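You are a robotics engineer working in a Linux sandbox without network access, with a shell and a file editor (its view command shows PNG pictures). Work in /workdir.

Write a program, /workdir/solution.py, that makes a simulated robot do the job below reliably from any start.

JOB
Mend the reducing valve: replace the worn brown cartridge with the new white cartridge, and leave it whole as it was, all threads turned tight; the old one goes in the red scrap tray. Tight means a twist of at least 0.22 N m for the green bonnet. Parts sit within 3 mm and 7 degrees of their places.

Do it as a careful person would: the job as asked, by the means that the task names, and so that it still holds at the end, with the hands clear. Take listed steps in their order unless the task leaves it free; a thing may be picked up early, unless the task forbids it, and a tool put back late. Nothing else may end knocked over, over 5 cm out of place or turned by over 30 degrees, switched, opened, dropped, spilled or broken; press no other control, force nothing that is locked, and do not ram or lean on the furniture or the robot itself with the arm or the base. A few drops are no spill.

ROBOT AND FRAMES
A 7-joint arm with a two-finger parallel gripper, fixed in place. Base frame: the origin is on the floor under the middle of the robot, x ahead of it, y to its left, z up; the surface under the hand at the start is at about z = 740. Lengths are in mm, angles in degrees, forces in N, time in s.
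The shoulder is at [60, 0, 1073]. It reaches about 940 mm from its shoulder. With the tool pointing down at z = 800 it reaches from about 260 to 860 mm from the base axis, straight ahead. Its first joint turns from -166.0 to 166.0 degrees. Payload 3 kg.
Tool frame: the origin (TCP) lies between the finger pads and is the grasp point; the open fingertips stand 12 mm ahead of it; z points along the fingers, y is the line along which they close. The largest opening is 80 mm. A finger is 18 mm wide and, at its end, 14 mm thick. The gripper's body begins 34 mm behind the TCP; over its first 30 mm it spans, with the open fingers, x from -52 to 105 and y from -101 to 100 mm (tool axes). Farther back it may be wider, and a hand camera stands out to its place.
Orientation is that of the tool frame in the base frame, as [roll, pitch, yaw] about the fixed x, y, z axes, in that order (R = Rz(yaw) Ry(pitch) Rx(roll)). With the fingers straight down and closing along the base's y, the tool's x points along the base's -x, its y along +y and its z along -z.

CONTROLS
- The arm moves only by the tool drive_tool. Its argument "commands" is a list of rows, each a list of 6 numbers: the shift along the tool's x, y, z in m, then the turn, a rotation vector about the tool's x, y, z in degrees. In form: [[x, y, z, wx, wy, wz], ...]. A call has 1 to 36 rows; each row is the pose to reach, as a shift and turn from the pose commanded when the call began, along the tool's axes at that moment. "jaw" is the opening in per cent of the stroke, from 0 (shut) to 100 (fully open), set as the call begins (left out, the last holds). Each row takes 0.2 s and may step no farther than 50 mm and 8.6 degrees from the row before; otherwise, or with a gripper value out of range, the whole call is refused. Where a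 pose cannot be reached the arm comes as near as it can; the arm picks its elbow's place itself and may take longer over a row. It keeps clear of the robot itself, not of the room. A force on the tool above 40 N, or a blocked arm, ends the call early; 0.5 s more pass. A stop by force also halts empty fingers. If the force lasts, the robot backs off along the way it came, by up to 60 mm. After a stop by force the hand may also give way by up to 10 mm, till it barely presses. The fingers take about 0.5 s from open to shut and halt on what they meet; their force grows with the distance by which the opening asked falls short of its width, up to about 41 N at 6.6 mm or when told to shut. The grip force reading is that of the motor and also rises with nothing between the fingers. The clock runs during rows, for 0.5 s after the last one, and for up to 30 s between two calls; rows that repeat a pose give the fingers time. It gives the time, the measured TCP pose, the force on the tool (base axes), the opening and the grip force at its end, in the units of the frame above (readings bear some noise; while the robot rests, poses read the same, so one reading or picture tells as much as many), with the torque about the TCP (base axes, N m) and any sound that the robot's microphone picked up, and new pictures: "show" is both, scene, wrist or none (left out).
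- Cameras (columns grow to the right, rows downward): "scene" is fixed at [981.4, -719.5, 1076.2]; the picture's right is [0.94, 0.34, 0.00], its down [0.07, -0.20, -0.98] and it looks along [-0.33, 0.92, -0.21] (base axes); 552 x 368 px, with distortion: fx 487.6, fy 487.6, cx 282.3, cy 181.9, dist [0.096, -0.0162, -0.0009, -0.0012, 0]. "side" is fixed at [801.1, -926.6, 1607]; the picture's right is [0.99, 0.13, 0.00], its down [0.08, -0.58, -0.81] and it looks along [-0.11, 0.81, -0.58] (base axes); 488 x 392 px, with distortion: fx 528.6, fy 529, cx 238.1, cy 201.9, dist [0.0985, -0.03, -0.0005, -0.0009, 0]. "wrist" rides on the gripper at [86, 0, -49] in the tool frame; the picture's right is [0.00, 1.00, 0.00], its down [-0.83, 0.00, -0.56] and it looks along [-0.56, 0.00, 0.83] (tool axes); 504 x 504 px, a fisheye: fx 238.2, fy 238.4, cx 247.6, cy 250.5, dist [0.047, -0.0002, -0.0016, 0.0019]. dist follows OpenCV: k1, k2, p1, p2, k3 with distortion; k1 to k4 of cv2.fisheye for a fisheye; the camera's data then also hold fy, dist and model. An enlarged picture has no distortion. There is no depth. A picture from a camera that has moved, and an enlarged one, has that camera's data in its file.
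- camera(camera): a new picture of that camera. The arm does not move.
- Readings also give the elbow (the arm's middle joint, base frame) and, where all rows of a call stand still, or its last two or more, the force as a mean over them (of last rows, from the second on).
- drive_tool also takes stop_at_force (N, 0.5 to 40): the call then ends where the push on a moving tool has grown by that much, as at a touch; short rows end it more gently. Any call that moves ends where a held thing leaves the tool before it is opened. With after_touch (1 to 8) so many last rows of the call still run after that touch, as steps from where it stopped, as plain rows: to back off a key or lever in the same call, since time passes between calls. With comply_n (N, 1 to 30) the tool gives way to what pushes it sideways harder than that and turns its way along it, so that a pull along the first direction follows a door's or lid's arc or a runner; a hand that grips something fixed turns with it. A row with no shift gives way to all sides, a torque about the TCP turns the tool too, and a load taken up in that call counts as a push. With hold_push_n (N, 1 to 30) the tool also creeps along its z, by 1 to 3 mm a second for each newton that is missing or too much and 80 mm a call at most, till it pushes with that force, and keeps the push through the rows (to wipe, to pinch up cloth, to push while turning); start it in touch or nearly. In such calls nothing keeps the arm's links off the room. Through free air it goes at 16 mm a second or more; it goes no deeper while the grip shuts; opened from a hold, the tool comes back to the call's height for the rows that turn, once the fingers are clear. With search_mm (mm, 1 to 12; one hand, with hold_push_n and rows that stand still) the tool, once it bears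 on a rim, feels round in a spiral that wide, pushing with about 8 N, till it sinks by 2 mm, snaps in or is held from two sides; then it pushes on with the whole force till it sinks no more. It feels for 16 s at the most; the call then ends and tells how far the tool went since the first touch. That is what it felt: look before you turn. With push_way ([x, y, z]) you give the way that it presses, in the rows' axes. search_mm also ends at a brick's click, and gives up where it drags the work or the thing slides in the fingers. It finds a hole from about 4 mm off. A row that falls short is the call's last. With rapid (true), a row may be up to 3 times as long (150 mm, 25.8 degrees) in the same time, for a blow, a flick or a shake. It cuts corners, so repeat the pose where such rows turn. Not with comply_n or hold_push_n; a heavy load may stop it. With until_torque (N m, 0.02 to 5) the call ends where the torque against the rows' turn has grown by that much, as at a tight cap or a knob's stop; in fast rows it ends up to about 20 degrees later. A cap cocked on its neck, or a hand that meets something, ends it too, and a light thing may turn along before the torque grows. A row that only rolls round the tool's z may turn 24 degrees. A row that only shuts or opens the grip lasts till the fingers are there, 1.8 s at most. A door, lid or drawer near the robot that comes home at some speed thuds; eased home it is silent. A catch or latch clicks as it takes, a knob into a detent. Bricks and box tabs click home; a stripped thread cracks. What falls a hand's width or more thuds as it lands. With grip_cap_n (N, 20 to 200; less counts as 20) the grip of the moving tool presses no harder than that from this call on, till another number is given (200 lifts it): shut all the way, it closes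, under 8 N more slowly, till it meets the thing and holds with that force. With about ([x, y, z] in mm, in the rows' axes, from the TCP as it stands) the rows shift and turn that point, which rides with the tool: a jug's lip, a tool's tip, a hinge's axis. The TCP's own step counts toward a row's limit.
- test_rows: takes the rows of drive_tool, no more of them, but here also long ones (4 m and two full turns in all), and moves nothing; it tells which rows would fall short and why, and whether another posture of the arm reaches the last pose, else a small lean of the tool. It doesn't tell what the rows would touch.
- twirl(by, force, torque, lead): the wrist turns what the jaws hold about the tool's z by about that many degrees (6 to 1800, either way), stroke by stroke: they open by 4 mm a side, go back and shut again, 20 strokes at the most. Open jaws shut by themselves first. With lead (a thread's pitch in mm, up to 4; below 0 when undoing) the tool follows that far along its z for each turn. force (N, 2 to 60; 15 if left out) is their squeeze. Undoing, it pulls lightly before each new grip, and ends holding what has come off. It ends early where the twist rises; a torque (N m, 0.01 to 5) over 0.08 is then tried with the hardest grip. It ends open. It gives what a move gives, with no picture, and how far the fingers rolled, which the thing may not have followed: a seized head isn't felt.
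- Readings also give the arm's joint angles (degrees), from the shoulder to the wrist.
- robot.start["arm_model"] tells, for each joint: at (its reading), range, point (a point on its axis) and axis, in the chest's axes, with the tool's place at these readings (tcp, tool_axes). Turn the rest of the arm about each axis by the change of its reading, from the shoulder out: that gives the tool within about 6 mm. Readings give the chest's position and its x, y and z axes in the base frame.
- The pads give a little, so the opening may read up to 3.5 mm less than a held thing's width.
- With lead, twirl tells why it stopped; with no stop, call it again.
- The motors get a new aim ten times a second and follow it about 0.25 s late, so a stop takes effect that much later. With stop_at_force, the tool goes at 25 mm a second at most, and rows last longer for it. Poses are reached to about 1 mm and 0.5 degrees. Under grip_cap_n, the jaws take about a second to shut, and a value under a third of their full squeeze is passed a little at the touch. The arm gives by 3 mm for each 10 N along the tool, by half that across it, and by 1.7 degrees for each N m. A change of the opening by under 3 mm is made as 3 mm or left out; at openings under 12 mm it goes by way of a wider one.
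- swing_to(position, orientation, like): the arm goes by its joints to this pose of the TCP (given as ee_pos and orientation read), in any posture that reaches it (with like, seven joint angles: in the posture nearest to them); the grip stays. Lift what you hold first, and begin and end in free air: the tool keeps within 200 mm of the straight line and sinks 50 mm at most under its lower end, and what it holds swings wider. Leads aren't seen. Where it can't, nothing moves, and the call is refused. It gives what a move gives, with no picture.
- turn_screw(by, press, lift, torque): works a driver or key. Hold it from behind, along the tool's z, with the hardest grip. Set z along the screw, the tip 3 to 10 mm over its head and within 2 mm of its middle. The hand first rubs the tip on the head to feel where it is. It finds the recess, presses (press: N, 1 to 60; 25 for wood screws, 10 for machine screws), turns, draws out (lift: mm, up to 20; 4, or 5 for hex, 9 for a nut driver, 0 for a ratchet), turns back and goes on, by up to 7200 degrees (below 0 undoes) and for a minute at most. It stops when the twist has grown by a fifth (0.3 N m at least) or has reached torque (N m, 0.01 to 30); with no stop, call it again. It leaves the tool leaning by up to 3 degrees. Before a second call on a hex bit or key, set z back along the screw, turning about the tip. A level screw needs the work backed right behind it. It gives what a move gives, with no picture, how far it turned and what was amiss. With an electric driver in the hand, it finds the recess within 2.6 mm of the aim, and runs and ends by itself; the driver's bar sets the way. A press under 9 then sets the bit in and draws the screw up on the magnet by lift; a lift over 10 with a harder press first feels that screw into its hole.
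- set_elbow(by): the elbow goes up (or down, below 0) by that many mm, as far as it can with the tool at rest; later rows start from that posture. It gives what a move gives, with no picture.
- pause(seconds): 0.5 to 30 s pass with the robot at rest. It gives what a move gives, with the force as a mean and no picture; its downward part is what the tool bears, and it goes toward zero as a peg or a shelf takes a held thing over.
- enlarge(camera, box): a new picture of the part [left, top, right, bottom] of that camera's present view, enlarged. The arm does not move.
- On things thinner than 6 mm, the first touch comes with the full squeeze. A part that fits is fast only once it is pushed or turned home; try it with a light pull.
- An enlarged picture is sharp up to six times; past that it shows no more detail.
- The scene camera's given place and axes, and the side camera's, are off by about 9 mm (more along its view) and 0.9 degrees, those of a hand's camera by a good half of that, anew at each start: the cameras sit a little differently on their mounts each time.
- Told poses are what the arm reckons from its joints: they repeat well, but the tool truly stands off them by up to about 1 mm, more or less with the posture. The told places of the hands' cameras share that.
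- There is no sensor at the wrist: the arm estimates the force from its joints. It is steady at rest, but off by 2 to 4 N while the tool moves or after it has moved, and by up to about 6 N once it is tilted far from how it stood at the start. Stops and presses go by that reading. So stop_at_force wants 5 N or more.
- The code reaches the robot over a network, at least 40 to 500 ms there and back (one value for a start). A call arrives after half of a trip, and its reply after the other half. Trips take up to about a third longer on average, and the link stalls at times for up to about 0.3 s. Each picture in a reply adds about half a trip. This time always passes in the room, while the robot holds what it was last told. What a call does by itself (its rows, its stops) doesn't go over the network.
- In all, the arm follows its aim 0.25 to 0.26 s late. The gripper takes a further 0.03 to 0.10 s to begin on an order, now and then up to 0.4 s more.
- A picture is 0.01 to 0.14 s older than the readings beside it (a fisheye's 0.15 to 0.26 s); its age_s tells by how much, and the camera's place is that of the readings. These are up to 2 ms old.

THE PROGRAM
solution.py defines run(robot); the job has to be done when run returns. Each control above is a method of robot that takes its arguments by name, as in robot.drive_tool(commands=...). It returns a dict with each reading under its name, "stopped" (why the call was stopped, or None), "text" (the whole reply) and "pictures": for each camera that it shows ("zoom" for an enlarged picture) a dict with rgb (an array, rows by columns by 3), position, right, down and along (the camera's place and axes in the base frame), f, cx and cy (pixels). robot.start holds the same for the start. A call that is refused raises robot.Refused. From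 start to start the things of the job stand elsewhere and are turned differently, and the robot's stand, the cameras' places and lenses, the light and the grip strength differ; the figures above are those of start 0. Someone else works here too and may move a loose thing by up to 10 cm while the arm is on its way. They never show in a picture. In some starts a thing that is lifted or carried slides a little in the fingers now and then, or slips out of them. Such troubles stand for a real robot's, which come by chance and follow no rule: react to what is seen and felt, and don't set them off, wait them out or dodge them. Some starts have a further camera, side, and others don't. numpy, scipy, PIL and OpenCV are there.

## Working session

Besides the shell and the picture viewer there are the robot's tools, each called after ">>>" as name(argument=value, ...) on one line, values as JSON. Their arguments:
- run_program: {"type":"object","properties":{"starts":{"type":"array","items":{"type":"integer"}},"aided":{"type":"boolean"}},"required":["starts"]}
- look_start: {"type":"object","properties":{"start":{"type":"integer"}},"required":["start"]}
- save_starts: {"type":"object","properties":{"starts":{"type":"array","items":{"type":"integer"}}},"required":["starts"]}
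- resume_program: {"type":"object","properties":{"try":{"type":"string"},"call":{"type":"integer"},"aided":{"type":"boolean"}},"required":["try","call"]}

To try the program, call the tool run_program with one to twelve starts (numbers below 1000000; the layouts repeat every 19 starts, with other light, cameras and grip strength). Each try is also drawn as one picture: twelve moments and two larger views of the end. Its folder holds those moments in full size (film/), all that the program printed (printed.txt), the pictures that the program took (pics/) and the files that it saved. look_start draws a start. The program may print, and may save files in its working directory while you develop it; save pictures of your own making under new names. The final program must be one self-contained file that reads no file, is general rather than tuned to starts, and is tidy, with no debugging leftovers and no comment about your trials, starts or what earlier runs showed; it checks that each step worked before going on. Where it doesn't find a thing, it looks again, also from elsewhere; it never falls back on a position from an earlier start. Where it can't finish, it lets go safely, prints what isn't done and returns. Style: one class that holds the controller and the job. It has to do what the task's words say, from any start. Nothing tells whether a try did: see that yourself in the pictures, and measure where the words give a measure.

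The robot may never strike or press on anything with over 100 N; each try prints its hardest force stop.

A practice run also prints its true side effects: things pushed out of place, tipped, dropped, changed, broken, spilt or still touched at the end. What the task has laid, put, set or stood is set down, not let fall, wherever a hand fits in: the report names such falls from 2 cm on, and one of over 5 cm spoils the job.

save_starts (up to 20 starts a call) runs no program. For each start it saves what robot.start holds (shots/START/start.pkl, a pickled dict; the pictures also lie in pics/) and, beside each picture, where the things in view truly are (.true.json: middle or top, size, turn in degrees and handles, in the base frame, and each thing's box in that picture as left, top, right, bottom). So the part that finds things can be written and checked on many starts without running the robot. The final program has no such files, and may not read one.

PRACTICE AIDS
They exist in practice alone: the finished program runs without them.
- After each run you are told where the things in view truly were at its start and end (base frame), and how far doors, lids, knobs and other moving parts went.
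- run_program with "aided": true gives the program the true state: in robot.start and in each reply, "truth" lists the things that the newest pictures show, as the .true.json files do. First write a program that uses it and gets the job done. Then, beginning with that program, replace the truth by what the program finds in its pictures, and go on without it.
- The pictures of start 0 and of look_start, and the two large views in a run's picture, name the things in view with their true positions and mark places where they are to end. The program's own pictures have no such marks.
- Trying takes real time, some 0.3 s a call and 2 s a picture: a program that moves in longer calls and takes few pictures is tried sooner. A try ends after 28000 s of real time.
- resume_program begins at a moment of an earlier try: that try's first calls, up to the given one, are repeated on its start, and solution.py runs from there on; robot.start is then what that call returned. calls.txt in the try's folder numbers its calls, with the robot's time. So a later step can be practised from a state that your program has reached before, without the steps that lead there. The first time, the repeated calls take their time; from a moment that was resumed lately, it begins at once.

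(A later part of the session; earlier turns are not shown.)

View /workdir/runs/040_start113/film.png

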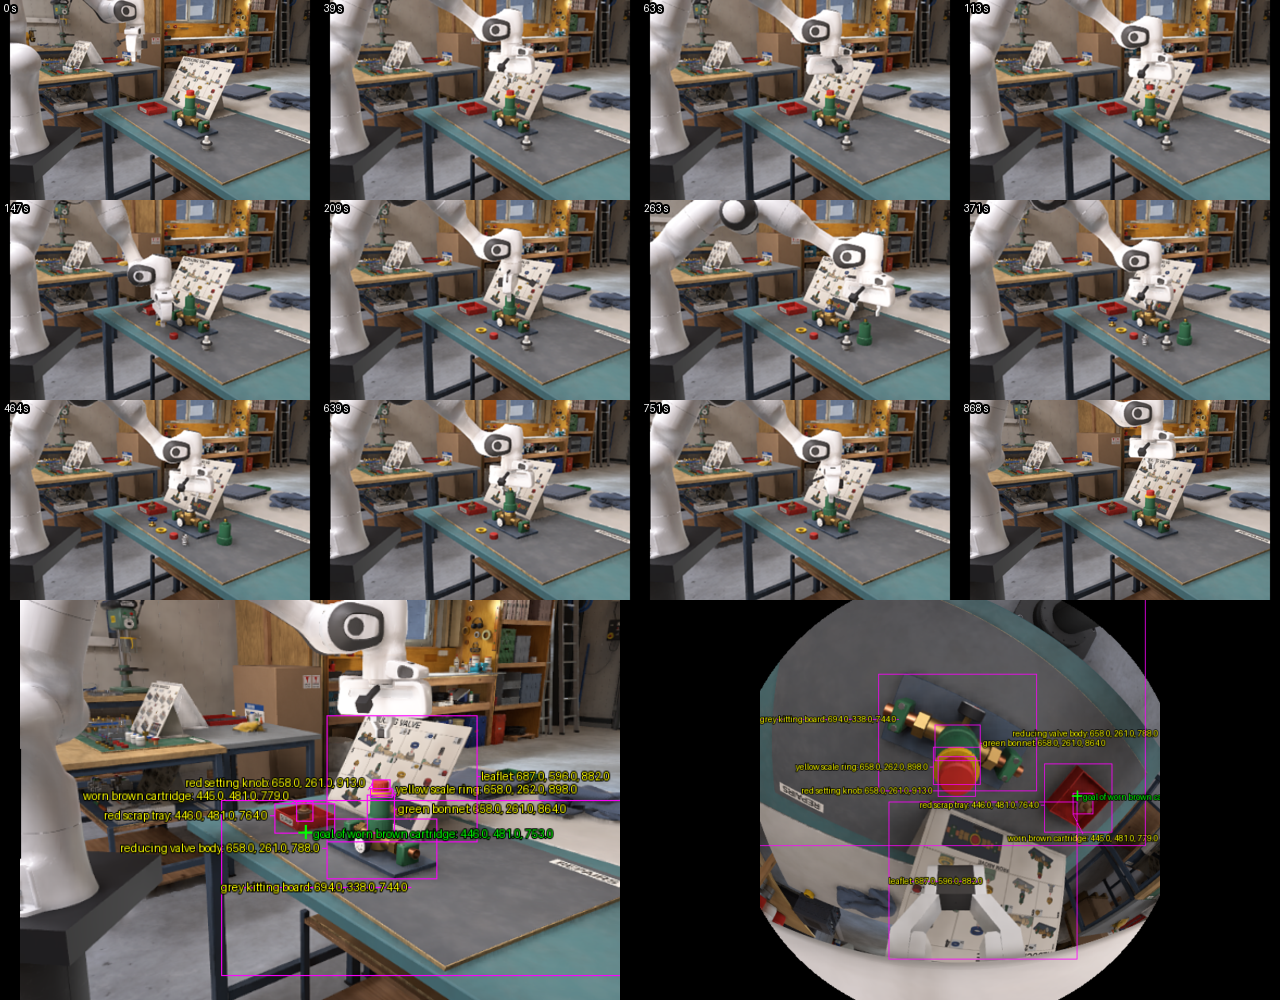

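```bash
cd /workdir && ls && wc -l src.py && cat dev/g74.py && cat dev/debug.py && cat dev/build.sh
```

```text
__pycache__
dev
pics
runs
shots
solution.py
src.py
start0
1271 src.py
import sys,pickle,json; sys.path.insert(0,'/workdir')
import numpy as np, src, cv2
from src import *
np.set_printoptions(precision=1,suppress=True,linewidth=200)
class R:
    start=pickle.load(open('/workdir/shots/0/start.pkl','rb'))
j=ValveRepair(R())
D=pickle.load(open('runs/036_start74/e219_slip.pkl','rb'))
for k in ('mount','grey','floor','eye','sight','valve'): setattr(j,k,D[k])
views=[]
j.reading['finger_gap']=0
for n in ('004','006','009'):
    p=json.load(open(f'runs/036_start74/pics/{n}_wrist.json')); p['rgb']=cv2.imread(f'runs/036_start74/pics/{n}_wrist.png')[...,::-1]
    views.append(j.view(p))
print(j.map_board(views), j.spot_tray(views), j.tray); j.map_valve(views); print(j.valve, j.fittings[-7:]); print(j.leaflet[j.leaflet[:,3]==20][[0,-1]])
j.tray=np.array([532.5,390.])
P=j.parts; j.stack=[P['new'],P['slip']]
for n,p in dict(knob=(737,276),scale=(676,325),bonnet=(824,12),cup=(525,250),spring=(586.2,288.4)).items(): P[n].foot=j.point(p)
P['worn'].foot=j.point((533,391),4)
s=P['spring']; posts=j.obstacles(skip=s); g=j.best_grasp(s,posts); print(vars(g))
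print([(int(t),round(float(j.clearance(s.foot+29*UP,j.azimuth(s.foot)+t,0,32,posts)),1)) for t in range(-90,181,15)])
s.foot=j.point((750,337.5)); g=j.best_grasp(s,posts); print(vars(g))
print([(int(t),round(float(j.clearance(s.foot+29*UP,j.azimuth(s.foot)+t,0,32,posts)),1)) for t in range(-90,181,15)])
pickle.dump({k:v for k,v in vars(j).items() if k!='robot'},open('dev/state74.pkl','wb'))


import time as _t, traceback as _tb, pickle as _pk
np.set_printoptions(precision=1,suppress=True,linewidth=200)
TN=dict(worn='worn brown cartridge',new='white cartridge',slip='blue slip ring',spring='steel spring',cup='brass spring cup',bonnet='green bonnet',scale='yellow scale ring',knob='red setting knob',body='reducing valve body',tray='red scrap tray',leaflet='leaflet')
class Spy:
    def __init__(s,r,log):
        s.r=r; s.start=r.start; s.Refused=r.Refused; s.T={}; s.n=0; s.log=log; s.t=0; s.fresh=set(); s.last=None
    def __getattr__(s,name):
        f=getattr(s.r,name)
        def g(**kw):
            o=f(**kw); s.n+=1; s.t=o.get('time',s.t)
            if o.get('truth'): s.fresh=set()
            for t in o.get('truth') or []:
                if 'centre' not in t: continue
                old=s.T.get(t['name']); s.T[t['name']]=t; s.fresh.add(t['name'])
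                if old and t['name'] in (TN['body'],TN['tray'],TN['leaflet']) and (np.abs(np.subtract(old['centre'],t['centre'])).max()>1 or abs(old['yaw']-t['yaw'])>1): s.log('!! MOVED',t['name'],old['centre'],old['yaw'],t['centre'],t['yaw'])
            heard=[l for l in o['text'].split('\n') if 'heard' in l or 'out of reach' in l]
            if name=='drive_tool' and (o['stopped'] or heard or 'until_torque' in kw):
                s.log('   drive',{k:v for k,v in kw.items() if k!='commands'},len(kw['commands']),o['ee_pos'],o['orientation'],'F',o['force'],'M',o['moment'],'gap',o['finger_gap'],o['finger_force'],(o['stopped'] or '')[8:75],heard)
            return o
        return g
def _slim(v): return Record(**{k:x for k,x in vars(v).items() if k not in('lab','edges','stripes')})
class Debug(ValveRepair):
    def __init__(s,robot):
        s.f=open('log.txt','w'); s.k=0
        super().__init__(Spy(robot,s.log))
    def log(s,*a): print('%3d %4.0f'%(s.robot.n,s.robot.t),*a,file=s.f,flush=True)
    def tr(s,name):
        t=s.robot.T.get(TN[name])
        if not t: return None
        return np.array([*t['centre'][:2],t['foot_top_z'][0]]),t['tilt'],TN[name] in s.robot.fresh
    def trs(s,name,est=None):
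        t=s.tr(name)
        if t is None: return ''
        return 'true %s tilt %s%s'%(t[0],t[1],'' if t[2] else ' (old)')+('' if est is None else ' ERR %s'%(est-t[0]))
    def est(s,part,foot,axis):
        return np.array([*(foot+axis*part.height/2)[:2],foot[2]+s.underside(part,axis)])
    def fit(s,views,profiles,pose,*a,**k):
        v,sc=super().fit(views,profiles,pose,*a,**k)
        s.lastfit=(views,profiles,pose(v),sc); return v,sc
    def keep(s,tag):
        views,profiles,(foot,axes,mount),sc=s.lastfit
        ims=[]
        for i,view in enumerate(views):
            im=view.rgb.copy(); P,_=s.outline(view,profiles,foot,axes)
            if len(P):
                for u in s.project(view,foot+P@axes.T,mount)[::2]: cv2.circle(im,(int(u[0]*16),int(u[1]*16)),12,(0,255,255),-1,cv2.LINE_AA,4)
            ims.append(cv2.resize(im,(500,500)))
        cv2.imwrite('f%03d_%s.jpg'%(s.robot.n,tag),np.hstack(ims)[...,::-1])
    def solve_mount(s,views):
        ok=super().solve_mount(views); s.log('mount',s.mount,ok,'score %.2f'%s.lastfit[3],s.trs('body',s.point(s.valve))); return ok
    def calibrate(s):
        r=super().calibrate(); s.log('calibrated',r,'floor %.1f'%s.floor); return r
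    def locate(s,views,profiles,foot,axis=UP,*a,**k):
        r=super().locate(views,profiles,foot,axis,*a,**k)
        names=[n for n,p in s.parts.items() if p is profiles] or ['body']
        e=r[0] if names[0]=='body' else s.est(s.parts[names[0]],r[0],axis)
        s.log(' locate',names[0],len(views),r[0],'shift',r[0]-foot,'score %.2f'%r[1],s.trs(names[0],e)); s.keep(names[0]); return r
    def any_pose(s,views,part,middle):
        t0=_t.process_time(); sc,foot,axis=r=super().any_pose(views,part,middle)
        s.log(' pose',part.name,'at',middle,'->',foot,'slope %.0f head %.0f score %.2f'%(s.slope(axis),s.heading(axis),sc),s.trs(part.name,s.est(part,foot,axis)),'cpu %.1f'%(_t.process_time()-t0))
        s.lastfit=(views,part,(foot,s.frame(axis),None),sc); s.keep('pose_'+part.name)
        _pk.dump(dict(views=[_slim(v) for v in views],part=part.name,middle=middle,mount=s.mount,grey=s.grey,floor=s.floor,eye=s.eye,sight=s.sight,truth=s.robot.T.get(TN[part.name]),fresh=TN[part.name] in s.robot.fresh,result=r,T=dict(s.robot.T),valve=s.valve,table=np.packbits(s.table),stack=[p.name for p in s.stack]),open('e%03d_%s.pkl'%(s.robot.n,part.name),'wb'))
        return r
    def sightings(s,views,part):
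        r=super().sightings(views,part); s.log(' sightings',part.name,*r,s.trs(part.name))
        if s.first_views is not None: _pk.dump(dict(views=views,first=s.first_views,part=part.name,mount=s.mount,grey=s.grey,floor=s.floor,eye=s.eye,sight=s.sight,T=dict(s.robot.T),valve=s.valve,table=s.table,feet={n:p.foot for n,p in s.parts.items()}),open('s%03d_%s.pkl'%(s.robot.n,part.name),'wb'))
        return r
    def look_at_hold(s,*a,**k):
        h=s.hold.foot.copy(); part=s.held
        try: r=super().look_at_hold(*a,**k)
        finally:
            v=s.lastfit[0][0]; s.keep('hold_'+part.name); f,ax=s.held_pose(v.pos,v.rot)
            s.log(' hold',part.name,h,'->',s.hold.foot,'score %.2f'%s.lastfit[3],'gap',s.reading['finger_gap'],s.trs(part.name,s.est(part,f,ax)))
        return r
    def grip(s,part,width):
        r=super().grip(part,width); s.log(' grip',part.name,r,s.reading['finger_gap'],s.reading['finger_force'],'F',s.reading['force'],'off',s.tcp-s.pos,'q',s.reading['joint angles']); return r
    def stroke(s,turn,*a,**k):
        r=super().stroke(turn,*a,**k); s.log('  stroke',round(turn),r,'F',s.reading['force'],'M',s.reading['moment'],'off',s.tcp-s.pos); return r
    def take(s,part,g):
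        s.log(' take',part.name,part.foot+g.offset,'rating %.1f room %.1f yaw %.0f lean %.0f w %.1f open %.0f sq %d pr %d'%(g.rating,g.room,g.yaw,g.lean,g.width,g.opening,g.square,g.proper))
        super().take(part,g); s.log('  holds',s.hold.foot,s.hold.axis,'lean %.0f'%s.hold.lean,s.hold.proper)
def _wrap(name):
    def w(s,*a,**k):
        s.log(name.upper(),*[x.name if isinstance(x,Record) and hasattr(x,'name') else np.round(x,1) for x in a if not isinstance(x,(list,tuple)) and x is not None])
        try: return getattr(ValveRepair,name)(s,*a,**k)
        except Exception as e:
            s.log('!! in',name,type(e).__name__,e)
            if not isinstance(e,RuntimeError) and type(e) is not LookupError: s.log(_tb.format_exc())
            raise
    setattr(Debug,name,w)
for _n in ('pull_off','find','examine','pick','set_down','seat','secure','park','scrap','survey','measure_valve','let_go','press'):
    if hasattr(ValveRepair,_n): _wrap(_n)
JOB=Debug
def run(robot):
    t0=_t.time(); j=JOB(robot)
    try: j.run()
    except Exception: j.log(_tb.format_exc()); print('EXC',_tb.format_exc()[-120:]); j.robot.pause(seconds=2); j.robot.camera(camera='wrist'); j.robot.camera(camera='scene'); [j.log(n,j.trs(n)) for n in TN]
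    if len(j.stack)<7 or 'worn' in [p.name for p in j.stack]: j.robot.pause(seconds=2); j.robot.camera(camera='wrist'); j.robot.camera(camera='scene'); [j.log(n,j.trs(n)) for n in TN]
    j.log('END real %.0f cpu %.0f'%(_t.time()-t0,_t.process_time()))
#!/bin/bash
cd /workdir; if [ "$1" = final ]; then cp src.py solution.py; else cat src.py dev/debug.py $1 > solution.py; fi; python3 -m py_compile solution.py && echo built
```

```bash
cd /workdir && sed -n 1,430p src.py
```

```text
"""Replace the cartridge of a reducing valve, guided by the hand camera and by touch.

Lengths are in mm and angles in degrees. All parts are round: a profile is the half section
of one, as (radius, height over its foot).
"""
from types import SimpleNamespace as Record

import cv2
import numpy as np
from scipy.spatial.transform import Rotation

BODY = [(0, 54), (15.4, 54), (15.4, 76.4), (17, 78), (22.4, 78), (24.1, 76.3), (24.1, 66), (27.8, 66),
        (27.8, 53), (0, 53)]
CARTRIDGE = [(0, 0), (13.5, 0), (15, 1.7), (15, 24), (22.5, 24), (22.5, 26.5), (14.5, 27), (14.5, 30.8),
             (13.3, 32), (7, 32), (7, 50.6), (5.5, 52), (0, 52)]
# seat: height of the foot over the board when fitted; entry: height over the seat from which it is
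# guided; waist: height over its foot at which it is best gripped (on the bonnet, its solid cap and not the
# seam under that, in which a pad can catch); fit: how it holds.
PARTS = {
    'worn': dict(label='worn cartridge', colour='brown', seat=54, entry=18, waist=48, fit='push',
                 profile=CARTRIDGE),
    'new': dict(label='new cartridge', colour='light', seat=54, entry=18, waist=48, fit='push',
                profile=CARTRIDGE),
    'slip': dict(label='slip ring', colour='blue', seat=81, entry=7, waist=5, fit='loose',
                 profile=[(15, 1), (16, 0), (22.4, 0), (22.4, 10), (16, 10), (15, 9)]),
    'spring': dict(label='spring', colour='light', seat=86, entry=5, waist=29, fit='loose',
                   profile=[(8.5, 0), *((12.2, height) for height in np.linspace(0, 35.1, 10)), (8.5, 35.1)]),
    'cup': dict(label='spring cup', colour='brass', seat=116, entry=2.5, waist=5, fit='loose',
                profile=[(0, 6), (12.7, 6), (12.7, 0), (16.4, 0), (16.4, 9.6), (14.9, 11.2), (7, 11.2), (7, 19.2),
                         (6, 20.2), (0, 20.2)]),
    'bonnet': dict(label='bonnet', colour='green', seat=66, entry=19, waist=74, fit='thread',
                   profile=[(0, 26), (24.5, 26), (24.5, 0), (29.1, 0), (29.1, 26.5), (27, 28.4), (22, 28.4), (22, 77),
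                            (21.3, 78), (12, 78), (12, 85.5), (10.4, 87), (6, 87), (6, 96.7), (4.7, 98), (0, 98)]),
    'scale': dict(label='scale ring', colour='yellow', seat=144, entry=11, waist=4, fit='loose',
                  profile=[(12.5, 1.1), (13.6, 0), (23.5, 0), (23.5, 9), (13.6, 9), (12.5, 7.9)]),
    'knob': dict(label='setting knob', colour='red', seat=154, entry=6, waist=12, fit='snap',
                 profile=[(0, 10), (6, 10), (6, 0), (17, 0), (17, 18), (15, 20), (0, 20)]),
}
ABOVE_CARTRIDGE = ['slip', 'spring', 'cup', 'bonnet', 'scale', 'knob']
EITHER_WAY_UP = ('slip', 'spring', 'scale')
WOBBLY = ('spring', 'cup')  # these have play on the valve
FLANGE = 27.0               # height of the cartridge's flange over its foot
PITCH, THREAD = 2.0, 8.0    # the bonnet's thread: advance per turn, and length
TWIST = 0.36                # N m, safely over the 0.22 that counts as tight
# The valve's plate, pipes, clamps and gauge as posts (along, across, radius, top).
FITTINGS = ([(u, v, 14, 10) for u in range(-110, 111, 20) for v in range(-50, 51, 20)]
            + [(u, 0, 19, 60) for u in range(-60, 61, 15)] + [(u, 0, 11, 52) for u in (-112, -80, 80, 112)]
            + [(u, v, 12, 60) for u in (-95, 95) for v in (-14, 0, 14)] + [(u, -50, 13, 60) for u in (-9, 0, 9)])
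# colour: (hue, hue tolerance, least saturation)
HUES = {'red': (2, 14, .55), 'brown': (20, 12, .3), 'brass': (38, 14, .45), 'yellow': (48, 14, .55),
        'green': (140, 22, .33), 'teal': (180, 18, .17), 'blue': (220, 18, .45)}
# Points on the hand's hull in tool axes: its body, the box on its back, the camera, and the wrist.
HAND = ([(x, y, z) for x, z in ((-22, -34), (0, -34), (22, -34), (-31, -62), (31, -62)) for y in range(-102, 103, 17)]
        + [(-52, y, -58) for y in range(-60, 61, 20)]
        + [(x, y, z) for x, z in ((50, -62), (68, -46), (86, -34), (105, -52)) for y in (-14, 14)]
        + [(r * np.cos(a), r * np.sin(a), z) for r, z in ((95, -112), (80, -180), (80, -260))
           for a in np.radians(range(0, 360, 20))])
LOOKOUTS = ((530, (45, 20, -5)), (680, (0, 22, 44)), (450, (65, 35, 5, -25)))   # distance and azimuths
LEANS = (0, 15, -20, 28, -35, -50)
BOARD_TOP = 749.0           # nominal; corrected by touch
SHOULDER = np.array([60.0, 0.0, 1073.0])
REACH = 780.0               # from the shoulder's axis, with the fingers straight down
FINGERTIP = 12.0
PLAY = 18.0                 # by which the fingers open beyond a part
SLIDE = 16.0                # by which a part can slide down in the fingers and still be held
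BERTH = 125.0               # within which a tall part can keep the hand from a low one
SURE = 0.46                 # share of a part's edges that has to show for it to count as found
CELL = 2.5                  # of the maps of the board
UP = np.array([0.0, 0.0, 1.0])


class ValveRepair:
    """Controller and job. After a RuntimeError the next step starts from the state it left; a LookupError ends all."""

    def __init__(self, robot):
        self.robot, self.snapped = robot, False
        self.note(robot.start)
        self.pos, self.rot = self.tcp.copy(), self.tcp_rot.copy()
        self.yaw, self.lean = self.heading(-self.rot[:, 0]), 0.0
        self.opening = robot.start['finger_gap']
        self.lens = robot.start['pictures']['wrist']
        self.eye = (self.lens['position'] - self.pos) @ self.rot
        self.sight = self.rot.T @ self.picture_axes(self.lens)
        self.mount = np.zeros(6)
        self.floor = BOARD_TOP
        self.parts = {name: self.new_part(name) for name in PARTS}
        self.stack = [self.parts[name] for name in ['worn'] + ABOVE_CARTRIDGE]
        self.held = self.hold = self.crowded = None
        self.shaken, self.spring_offset = False, np.zeros(2)
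        self.valve = self.tray = self.grey = self.table = self.room = self.first_views = None
        self.fittings, self.leaflet = np.zeros((0, 4)), np.zeros((0, 4))
        self.grid = np.stack(np.meshgrid(np.arange(100, 1100, CELL), np.arange(-500, 900, CELL), indexing='ij'), -1)

    @staticmethod
    def new_part(name):
        """A part's data and state: its pose if known, else a hint of its place; the grasps that failed on it."""
        part = Record(name=name, **PARTS[name], foot=None, axis=UP, hint=None, missed=[])
        part.profile = np.array(part.profile, float)
        part.profiles, part.coiled = [part.profile], name == 'spring'
        part.radius, part.height = part.profile.max(0)
        part.size = max(2 * part.radius, part.height)
        sides = list(zip(part.profile, np.roll(part.profile, -1, 0)))
        radii = [max(radius for (radius, a), (_, b) in sides if min(a, b) <= height < max(a, b))
                 for height in range(int(part.height))]
        part.width = 2 * radii[part.waist] - 1
        part.skin = np.array([[(radius * np.cos(a), radius * np.sin(a), height + 0.5)
                               for a in np.radians(range(0, 360, 6))] for height, radius in enumerate(radii)])
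        return part

    # ---- geometry

    @staticmethod
    def axes(heading, slope=0.0):
        return Rotation.from_euler('ZY', [heading, slope], degrees=True).as_matrix()

    @classmethod
    def tool_axes(cls, yaw, lean=0.0):
        """Fingers down, closing across the heading yaw, and leaning toward that heading."""
        return cls.axes(yaw, -lean) * [-1, 1, -1]

    @staticmethod
    def heading(vector):
        return float(np.degrees(np.arctan2(vector[1], vector[0])))

    @staticmethod
    def slope(axis):
        return float(np.degrees(np.arctan2(np.hypot(*axis[:2]), axis[2])))

    @staticmethod
    def nearest_turn(angle, reference):
        return reference + (angle - reference + 180) % 360 - 180

    @staticmethod
    def apart(place, other):
        return np.linalg.norm(place[..., :2] - other[..., :2], axis=-1)

    def frame(self, axis):
        return self.axes(self.heading(axis), self.slope(axis))

    def azimuth(self, place):
        return self.heading(place[:2] - SHOULDER[:2])

    def point(self, place, height=0.0):
        return np.array([place[0], place[1], self.floor + height])

    @staticmethod
    def underside(part, axis):
        """Height of the part's lowest point over its foot."""
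        return (part.profile @ [-np.hypot(*axis[:2]), axis[2]]).min()

    def placed(self):
        """The loose parts whose poses are known."""
        return [part for part in self.parts.values() if part.foot is not None]

    def stack_top(self):
        return max([BODY[3][1]] + [part.seat + part.height for part in self.stack])

    def skin(self, part, foot, axis, spacing=1):
        """Points on the outside of the part in that pose."""
        return foot + part.skin[::spacing, ::spacing].reshape(-1, 3) @ self.frame(axis).T

    def held_pose(self, pos, rot):
        """Foot and axis of the held part with the tool in that pose."""
        return pos + rot @ self.hold.foot, rot @ self.hold.axis

    def carry_pose(self, ground, yaw, lean=None):
        """Place of the TCP, yaw and lean at which the held part rests on that point; upright if no lean is given."""
        lean = self.hold.lean if lean is None else lean
        foot, axis = self.held_pose(np.zeros(3), self.tool_axes(yaw, lean))
        middle = foot + axis * self.held.height / 2
        return ground - [*middle[:2], foot[2] + self.underside(self.held, axis)], yaw, lean

    # ---- room for the hand

    def obstacles(self, skip=None):
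        """All known things as upright posts (x, y, radius, top)."""
        posts = [self.leaflet]
        if self.valve is not None:
            rings = np.vstack([BODY] + [part.profile + [0, part.seat] for part in self.stack])
            posts += [np.c_[np.tile(self.valve, (len(rings), 1)), rings], self.fittings + [*self.valve, 0, 0]]
        if self.tray is not None and (skip is None or self.apart(skip.foot, self.tray) > 65):
            posts.append([[*self.tray, 85, 30]])
        for part in self.parts.values():
            if part.foot is not None and part is not skip:
                for radius, height in part.profile[part.profile[:, 0] > 0]:
                    x, y, z = part.foot + height * part.axis
                    posts.append([[x, y, radius, z - self.floor + radius * np.hypot(*part.axis[:2])]])
            elif part.hint is not None and part is not skip:
                posts.append([[*part.hint[:2], part.size / 2, part.hint[2] - self.floor + part.size / 2]])
        return np.vstack(posts) + [0, 0, 0, self.floor]

    def clearance(self, pos, yaw, lean, opening, posts, loaded=False):
        """Least gap between the posts and the hand, with its load, in that pose or above it."""
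        fingers = [(x, side * (opening / 2 + out), z) for x in (-9, 9) for side in (-1, 1)
                   for out, z in ((0, 12), (14, 12), (24, -12))]
        rot = self.tool_axes(yaw, lean)
        points = pos + np.array(HAND + fingers) @ rot.T
        over_board = 4 * (points[:len(HAND), 2].min() - self.floor)
        if loaded:
            points = np.vstack([points, self.skin(self.held, *self.held_pose(pos, rot), 5)])
        posts = posts[self.apart(posts, pos) < posts[:, 2] + 150 + 4 * abs(lean)]
        beside = self.apart(points[:, None], posts) - posts[:, 2]
        return np.maximum(beside, points[:, 2:] - posts[:, 3]).min(initial=over_board)

    def reachable(self, pos, yaw, lean):
        """Whether the wrist stays within the arm's length, there and a little above, and off its joints' ends."""
        way, turn = self.tool_axes(yaw, lean)[:, 2], yaw - self.azimuth(pos)
        wrists = pos - 210 * way - SHOULDER + [[0, 0, 0], [0, 0, 70]]
        length = np.hypot(np.linalg.norm(np.cross(wrists, way), axis=1) - 88, wrists @ way).max()
        bent_back = lean * np.cos(np.radians(turn)) > (self.apart(pos, SHOULDER) - 160) / 12
        return length < 700 and -95 <= turn <= (185 if lean > -40 else 160) and not bent_back

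    def approaches(self, part):
        """(cost, waist, yaw, lean) of the ways to come at a part; cheap ones leave it easy to stand up."""
        azimuth, slope = self.azimuth(part.foot), self.slope(part.axis)
        in_line = self.heading(part.axis) + np.arange(-360, 271, 90) if slope > 2 else []
        waists = {part.waist, *range(part.waist % 9, int(part.height), 9 if slope > 30 else 100)}
        for yaw in [*(azimuth + np.arange(-90, 181, 15)), *in_line]:
            along, across, up = part.axis @ self.axes(yaw)
            forward = self.heading([up, along])
            for lean in {*LEANS, round(np.clip(-forward, min(LEANS), max(LEANS)))}:
                tilt = self.nearest_turn(lean + forward, 0)
                cost = (10 * abs(across) + 5 * (abs(tilt) > 4) + max(0, -50 - tilt, tilt - 28) / 10
                        if abs(across) < 0.1 else 20 + 20 * abs(across) * np.hypot(along, up))
                cost += abs(lean) / 60 + abs(yaw - azimuth - 45) / 100
                cost += sum(6 for missed in part.missed if np.hypot(*(missed - [yaw, lean])) < 25)
                yield from ((cost + min(4, abs(waist - part.waist) / 3), waist, yaw, lean) for waist in waists)

    def pinch(self, skin, pos, yaw, lean):
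        """How fingers that come down to that pose meet the skin: (TCP centred on it, width, least opening, depth)."""
        rot = self.tool_axes(yaw, lean)
        x, y, z = ((skin - pos) @ rot).T
        met = (np.abs(x) < 9.5) & (z < FINGERTIP + 0.5)
        if not met.any() or z[met].min() > FINGERTIP - 4.5 or z[np.abs(x) < 24].min() < -32:
            return None
        low, high = y[met].min(), y[met].max()
        passed = np.any([(np.abs(x - way[0]) < 10.5) & (z - way[2] < FINGERTIP + 1.5)
                         for way in np.outer(np.arange(0, 60, 10), rot[2])], axis=0)
        depths = [FINGERTIP - z[met & (np.abs(x) < 7) & (np.abs(y - side) < 0.5)].min(initial=FINGERTIP)
                  for side in (low, high)]
        middle = (low + high) / 2
        return pos + middle * rot[:, 1], high - low - 1, 2 * np.abs(y[passed] - middle).max() + 7, np.mean(depths)

    def best_grasp(self, part, posts):
        """The grasp with the most room and the best hold; its offset is that of the TCP from the part's foot."""
        skin, best = self.skin(part, part.foot, part.axis), Record(rating=-np.inf)
        rest = part.foot[2] + self.underside(part, part.axis)
        posts = posts[posts[:, 3] > rest + 3]
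        for cost, waist, yaw, lean in sorted(self.approaches(part)):
            pos, rot = part.foot + waist * part.axis, self.tool_axes(yaw, lean)
            pos[2] = max(pos[2], rest + 1.5 - FINGERTIP * rot[2, 2] + 9 * abs(rot[2, 0]))
            for lift in range(0, 40, 3) if 12 - cost > best.rating and self.reachable(pos, yaw, lean) else ():
                pinch = self.pinch(skin, pos + lift * UP, yaw, lean)
                if pinch and pinch[2] < 80 and 12 - cost - lift / 3 > best.rating:
                    place, width, opening, depth = pinch
                    room = min(self.clearance(place, yaw, lean, opening, posts), 12)
                    square = abs(part.axis @ rot[:, 1]) < 0.1
                    proper = square and abs(width - part.width) < 2.5
                    rating = room - cost - lift / 3 - 3 * max(0, 7 - depth) - 2 * (not proper) - (room < 2) * 30
                    if rating > best.rating:
                        best = Record(rating=rating, room=room, offset=place - part.foot, yaw=yaw, lean=lean,
                                      width=width, square=square, proper=proper and waist == part.waist and lift < 4,
                                      opening=min(80, opening + 2 * np.clip(room - 5, 0, 6)))
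        return best

    # ---- motion

    def note(self, reply):
        self.reading = reply
        self.snapped |= 'heard: snap' in reply.get('text', '')
        self.tcp = np.array(reply['ee_pos'], float)
        self.tcp_rot = Rotation.from_euler('xyz', reply['orientation'], degrees=True).as_matrix()

    def adopt(self, share):
        """Take that share of the measured pose for the commanded one, so that later rows make up for the error."""
        self.pos = self.pos + share * (self.tcp - self.pos)
        error = Rotation.from_matrix(self.rot.T @ self.tcp_rot).as_rotvec()
        self.rot = self.rot @ Rotation.from_rotvec(share * error).as_matrix()

    def drive(self, poses, **options):
        """Run through poses (place, yaw, lean); tell whether the last one was reached without a stop."""
        for first in range(0, len(poses), 36):
            chunk = poses[first:first + 36]
            rows = [[*((pos - self.pos) @ self.rot / 1000),
                     *Rotation.from_matrix(self.rot.T @ self.tool_axes(yaw, lean)).as_rotvec(degrees=True)]
                    for pos, yaw, lean in chunk]
            self.note(self.robot.drive_tool(commands=[[float(x) for x in row] for row in rows], **options))
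            stop = self.reading['stopped'] or ('out of reach' if 'out of reach' in self.reading['text'] else '')
            along = [np.linalg.norm(pos - self.tcp) + 50 * np.linalg.norm(self.tool_axes(yaw, lean) - self.tcp_rot)
                     for pos, yaw, lean in chunk]
            pos, self.yaw, self.lean = chunk[int(np.argmin(along)) if stop else -1]
            self.pos, self.rot = np.array(pos, float), self.tool_axes(self.yaw, self.lean)
            if stop and ("row's line" not in stop or 'until_torque' in options):
                self.yaw = self.nearest_turn(self.heading(self.tcp_rot[:, 1]) - 90, self.yaw)
                self.lean = self.heading((self.tcp_rot[:, 2] @ self.axes(self.yaw))[::-2] * [-1, 1])
                self.rot = self.tool_axes(self.yaw, self.lean)
            if "row's line" in stop:
                self.pos[2] = self.tcp[2]
            elif stop:
                self.adopt(1)
            if self.held and not max(1, self.opening - 4.5) < self.reading['finger_gap'] < self.opening + 4.5:
                label = self.held.label
                self.let_go()
                raise RuntimeError(f'the {label} slipped')
            if stop:
                return False
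        return True

    @staticmethod
    def leg(start, end, step):
        """Poses (x, y, z, yaw, lean) along a straight line, starting and ending gently."""
        way = end - start
        length, turn = np.linalg.norm(way[:3]), np.hypot(*way[3:])
        rolling = length < 1e-6 and start[4] == end[4] == 0
        count = int(np.ceil(max(length / step, turn / (21 if rolling else 7.5))))
        speeds = np.r_[0.35, 0.7, np.ones(count - 2), 0.7, 0.35] if count > 2 else np.ones(count)
        return list(start + np.outer(np.cumsum(speeds) / max(speeds.sum(), 1), way))

    def follow(self, corners, step=36.0, **options):
        """Go through poses (x, y, z, yaw, lean) in free air and come to rest."""
        poses = [np.array([*self.pos, self.yaw, self.lean])]
        for corner in corners:
            poses += self.leg(poses[-1], np.array(corner, float), step)
        if not self.drive([(p[:3], p[3], p[4]) for p in poses + poses[-1:]], **options):
            raise RuntimeError('the arm was stopped on its way')

    def go(self, pos, yaw=None, lean=None, **options):
        self.follow([[*pos, self.yaw if yaw is None else yaw, self.lean if lean is None else lean]], **options)

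    def free_height(self, poses, height):
        """The least height, from that one up, at which the hand is well clear in these poses (x, y, yaw, lean)."""
        posts = self.obstacles()
        for x, y, *turn in poses:
            if self.held:
                height = max(height, self.carry_pose(self.point((x, y), 20), *turn)[0][2])
            while self.clearance(np.array([x, y, height]), *turn, self.opening, posts, self.held is not None) < 15:
                height += 5
        return height

    def within_reach(self, place):
        return place - self.axes(self.azimuth(place))[:, 0] * max(0, self.apart(place, SHOULDER) - REACH + 20)

    def travel(self, pos, yaw, lean=0.0, opening=None):
        """Go up, across at a height that clears everything, and down; empty jaws may change on the way."""
        self.opening = self.opening if opening is None or self.held else opening
        corners = np.array([[*self.pos[:2], self.yaw, self.lean]] + 3 * [[*pos[:2], yaw, lean]])
        slow_turn = 8 + self.apart(pos, self.pos) / 4
        if abs(yaw - self.yaw) > (8 if lean or self.lean else slow_turn):  # the rest of it is a quick, upright roll
            corners[1:3, :2], corners[1:3, 3] = self.within_reach(pos)[:2], 0
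            corners[1, 2] = np.clip(yaw, self.yaw - slow_turn, self.yaw + slow_turn)
        way = [pose for start, end in zip(corners, corners[1:])
               for pose in np.linspace(start, end, int(np.abs(end - start).max() / 12) + 2)]
        height = self.free_height(way, max(min(self.pos[2], self.floor + 250), min(self.pos[2], pos[2])))
        corners = np.insert(corners, 2, [max(height, self.pos[2])] + 3 * [height], axis=1)
        self.follow([*corners, [*pos, yaw, lean]], **({} if self.held else {'jaw': self.opening / 0.8}))

    def hover(self, pos, yaw, lean=0.0, opening=None):
        """Travel to a point, or as near over it as there is room."""
        self.opening = self.opening if opening is None or self.held else opening
        self.travel(np.array([*pos[:2], self.free_height([(*pos[:2], yaw, lean)], pos[2])]), yaw, lean)

    def lower(self, height, force=7.0, slow=12.0, step=1.5):
        """Go straight to that height, slowly over the last stretch; tell whether something stopped the hand."""
        near = min(self.pos[2], height + slow)
        heights = [*np.linspace(self.pos[2], near, int(np.ceil((self.pos[2] - near) / 20)) + 1)[1:],
                   *np.linspace(near, height, int(np.ceil(abs(near - height) / step)) + 1)[1:], height]
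        return not self.drive([(np.array([*self.pos[:2], z]), self.yaw, self.lean) for z in heights],
                              stop_at_force=force)

    def rise(self, by, step=20.0):
        self.go(self.pos + max(by, 0) * UP, step=step)

    def line_up(self, pos, yaw, lean):
        """Go to a pose nearby and take out the arm's own error."""
        self.go(pos, yaw, lean, step=12)
        if np.linalg.norm(pos - self.tcp) + 40 * np.linalg.norm(self.rot - self.tcp_rot) > 0.8:
            self.adopt(0.7)
            self.go(pos, yaw, lean)

    def jaws(self, opening):
        """Move the fingers, anew if a stop by force halts them; tell whether they got through."""
        self.held, self.opening = None, opening
        return any(self.drive([(self.pos, self.yaw, self.lean)], jaw=opening / 0.8) for _ in range(3))

    def grip(self, part, width):
        """Shut the fingers; tell whether they hold a thing of that width, or anything if it is not known."""
        shut = self.jaws(0)
        self.opening = self.reading['finger_gap']
        self.held = part if shut and (abs(self.opening - width) < 3 if width else self.opening > 1.3) else None
        return self.held is not None

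    def release(self):
        self.jaws(min(self.opening + PLAY, 80))

    def let_go(self):
        """Set down right here whatever is still in the fingers, and count the part as lost."""
        part, self.held = self.held, None
        part.foot, part.hint = None, self.point(self.pos, part.height / 2)
        if self.apart(self.pos, self.valve) < 30:
            part.hint = self.point(self.valve, part.seat + part.height / 2)
        if self.reading['finger_gap'] > 3:
            self.lower(self.floor + FINGERTIP, slow=400, step=2.5)
        self.release()
        self.rise(part.hint[2] + part.size / 2 + 30 - self.pos[2], step=8)

    # ---- pictures

    @staticmethod
    def picture_axes(picture):
        return Rotation.from_matrix(np.array([picture['right'], picture['down'], picture['along']]).T).as_matrix()

    def view(self, picture, scale=0.63):
        """A picture with its camera's data; scale is the pixels per mm on what it looks at."""
        axes = self.picture_axes(picture)
        eye, rot = np.array(picture['position'], float), axes @ self.sight.T
        return Record(rgb=np.ascontiguousarray(picture['rgb']), eye=eye, axes=axes, pos=eye - rot @ self.eye,
                      rot=rot, gap=self.reading['finger_gap'], centre=np.array([picture['cx'], picture['cy']]),
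                      focal=np.array([picture['f'], picture.get('fy', picture['f'])]), dist=picture.get('dist'),
                      scale=scale)

    def camera(self, view, mount=None):
        """The camera's true place and axes, given the error of its mount."""
        mount = self.mount if mount is None else mount
        return view.eye + view.axes @ mount[:3], view.axes @ Rotation.from_rotvec(mount[3:], degrees=True).as_matrix()

    def project(self, view, points, mount=None):
        eye, axes = self.camera(view, mount)
        rays = (points - eye) @ axes
        if view.dist is None:
            return view.centre + view.focal * rays[..., :2] / rays[..., 2:]
```

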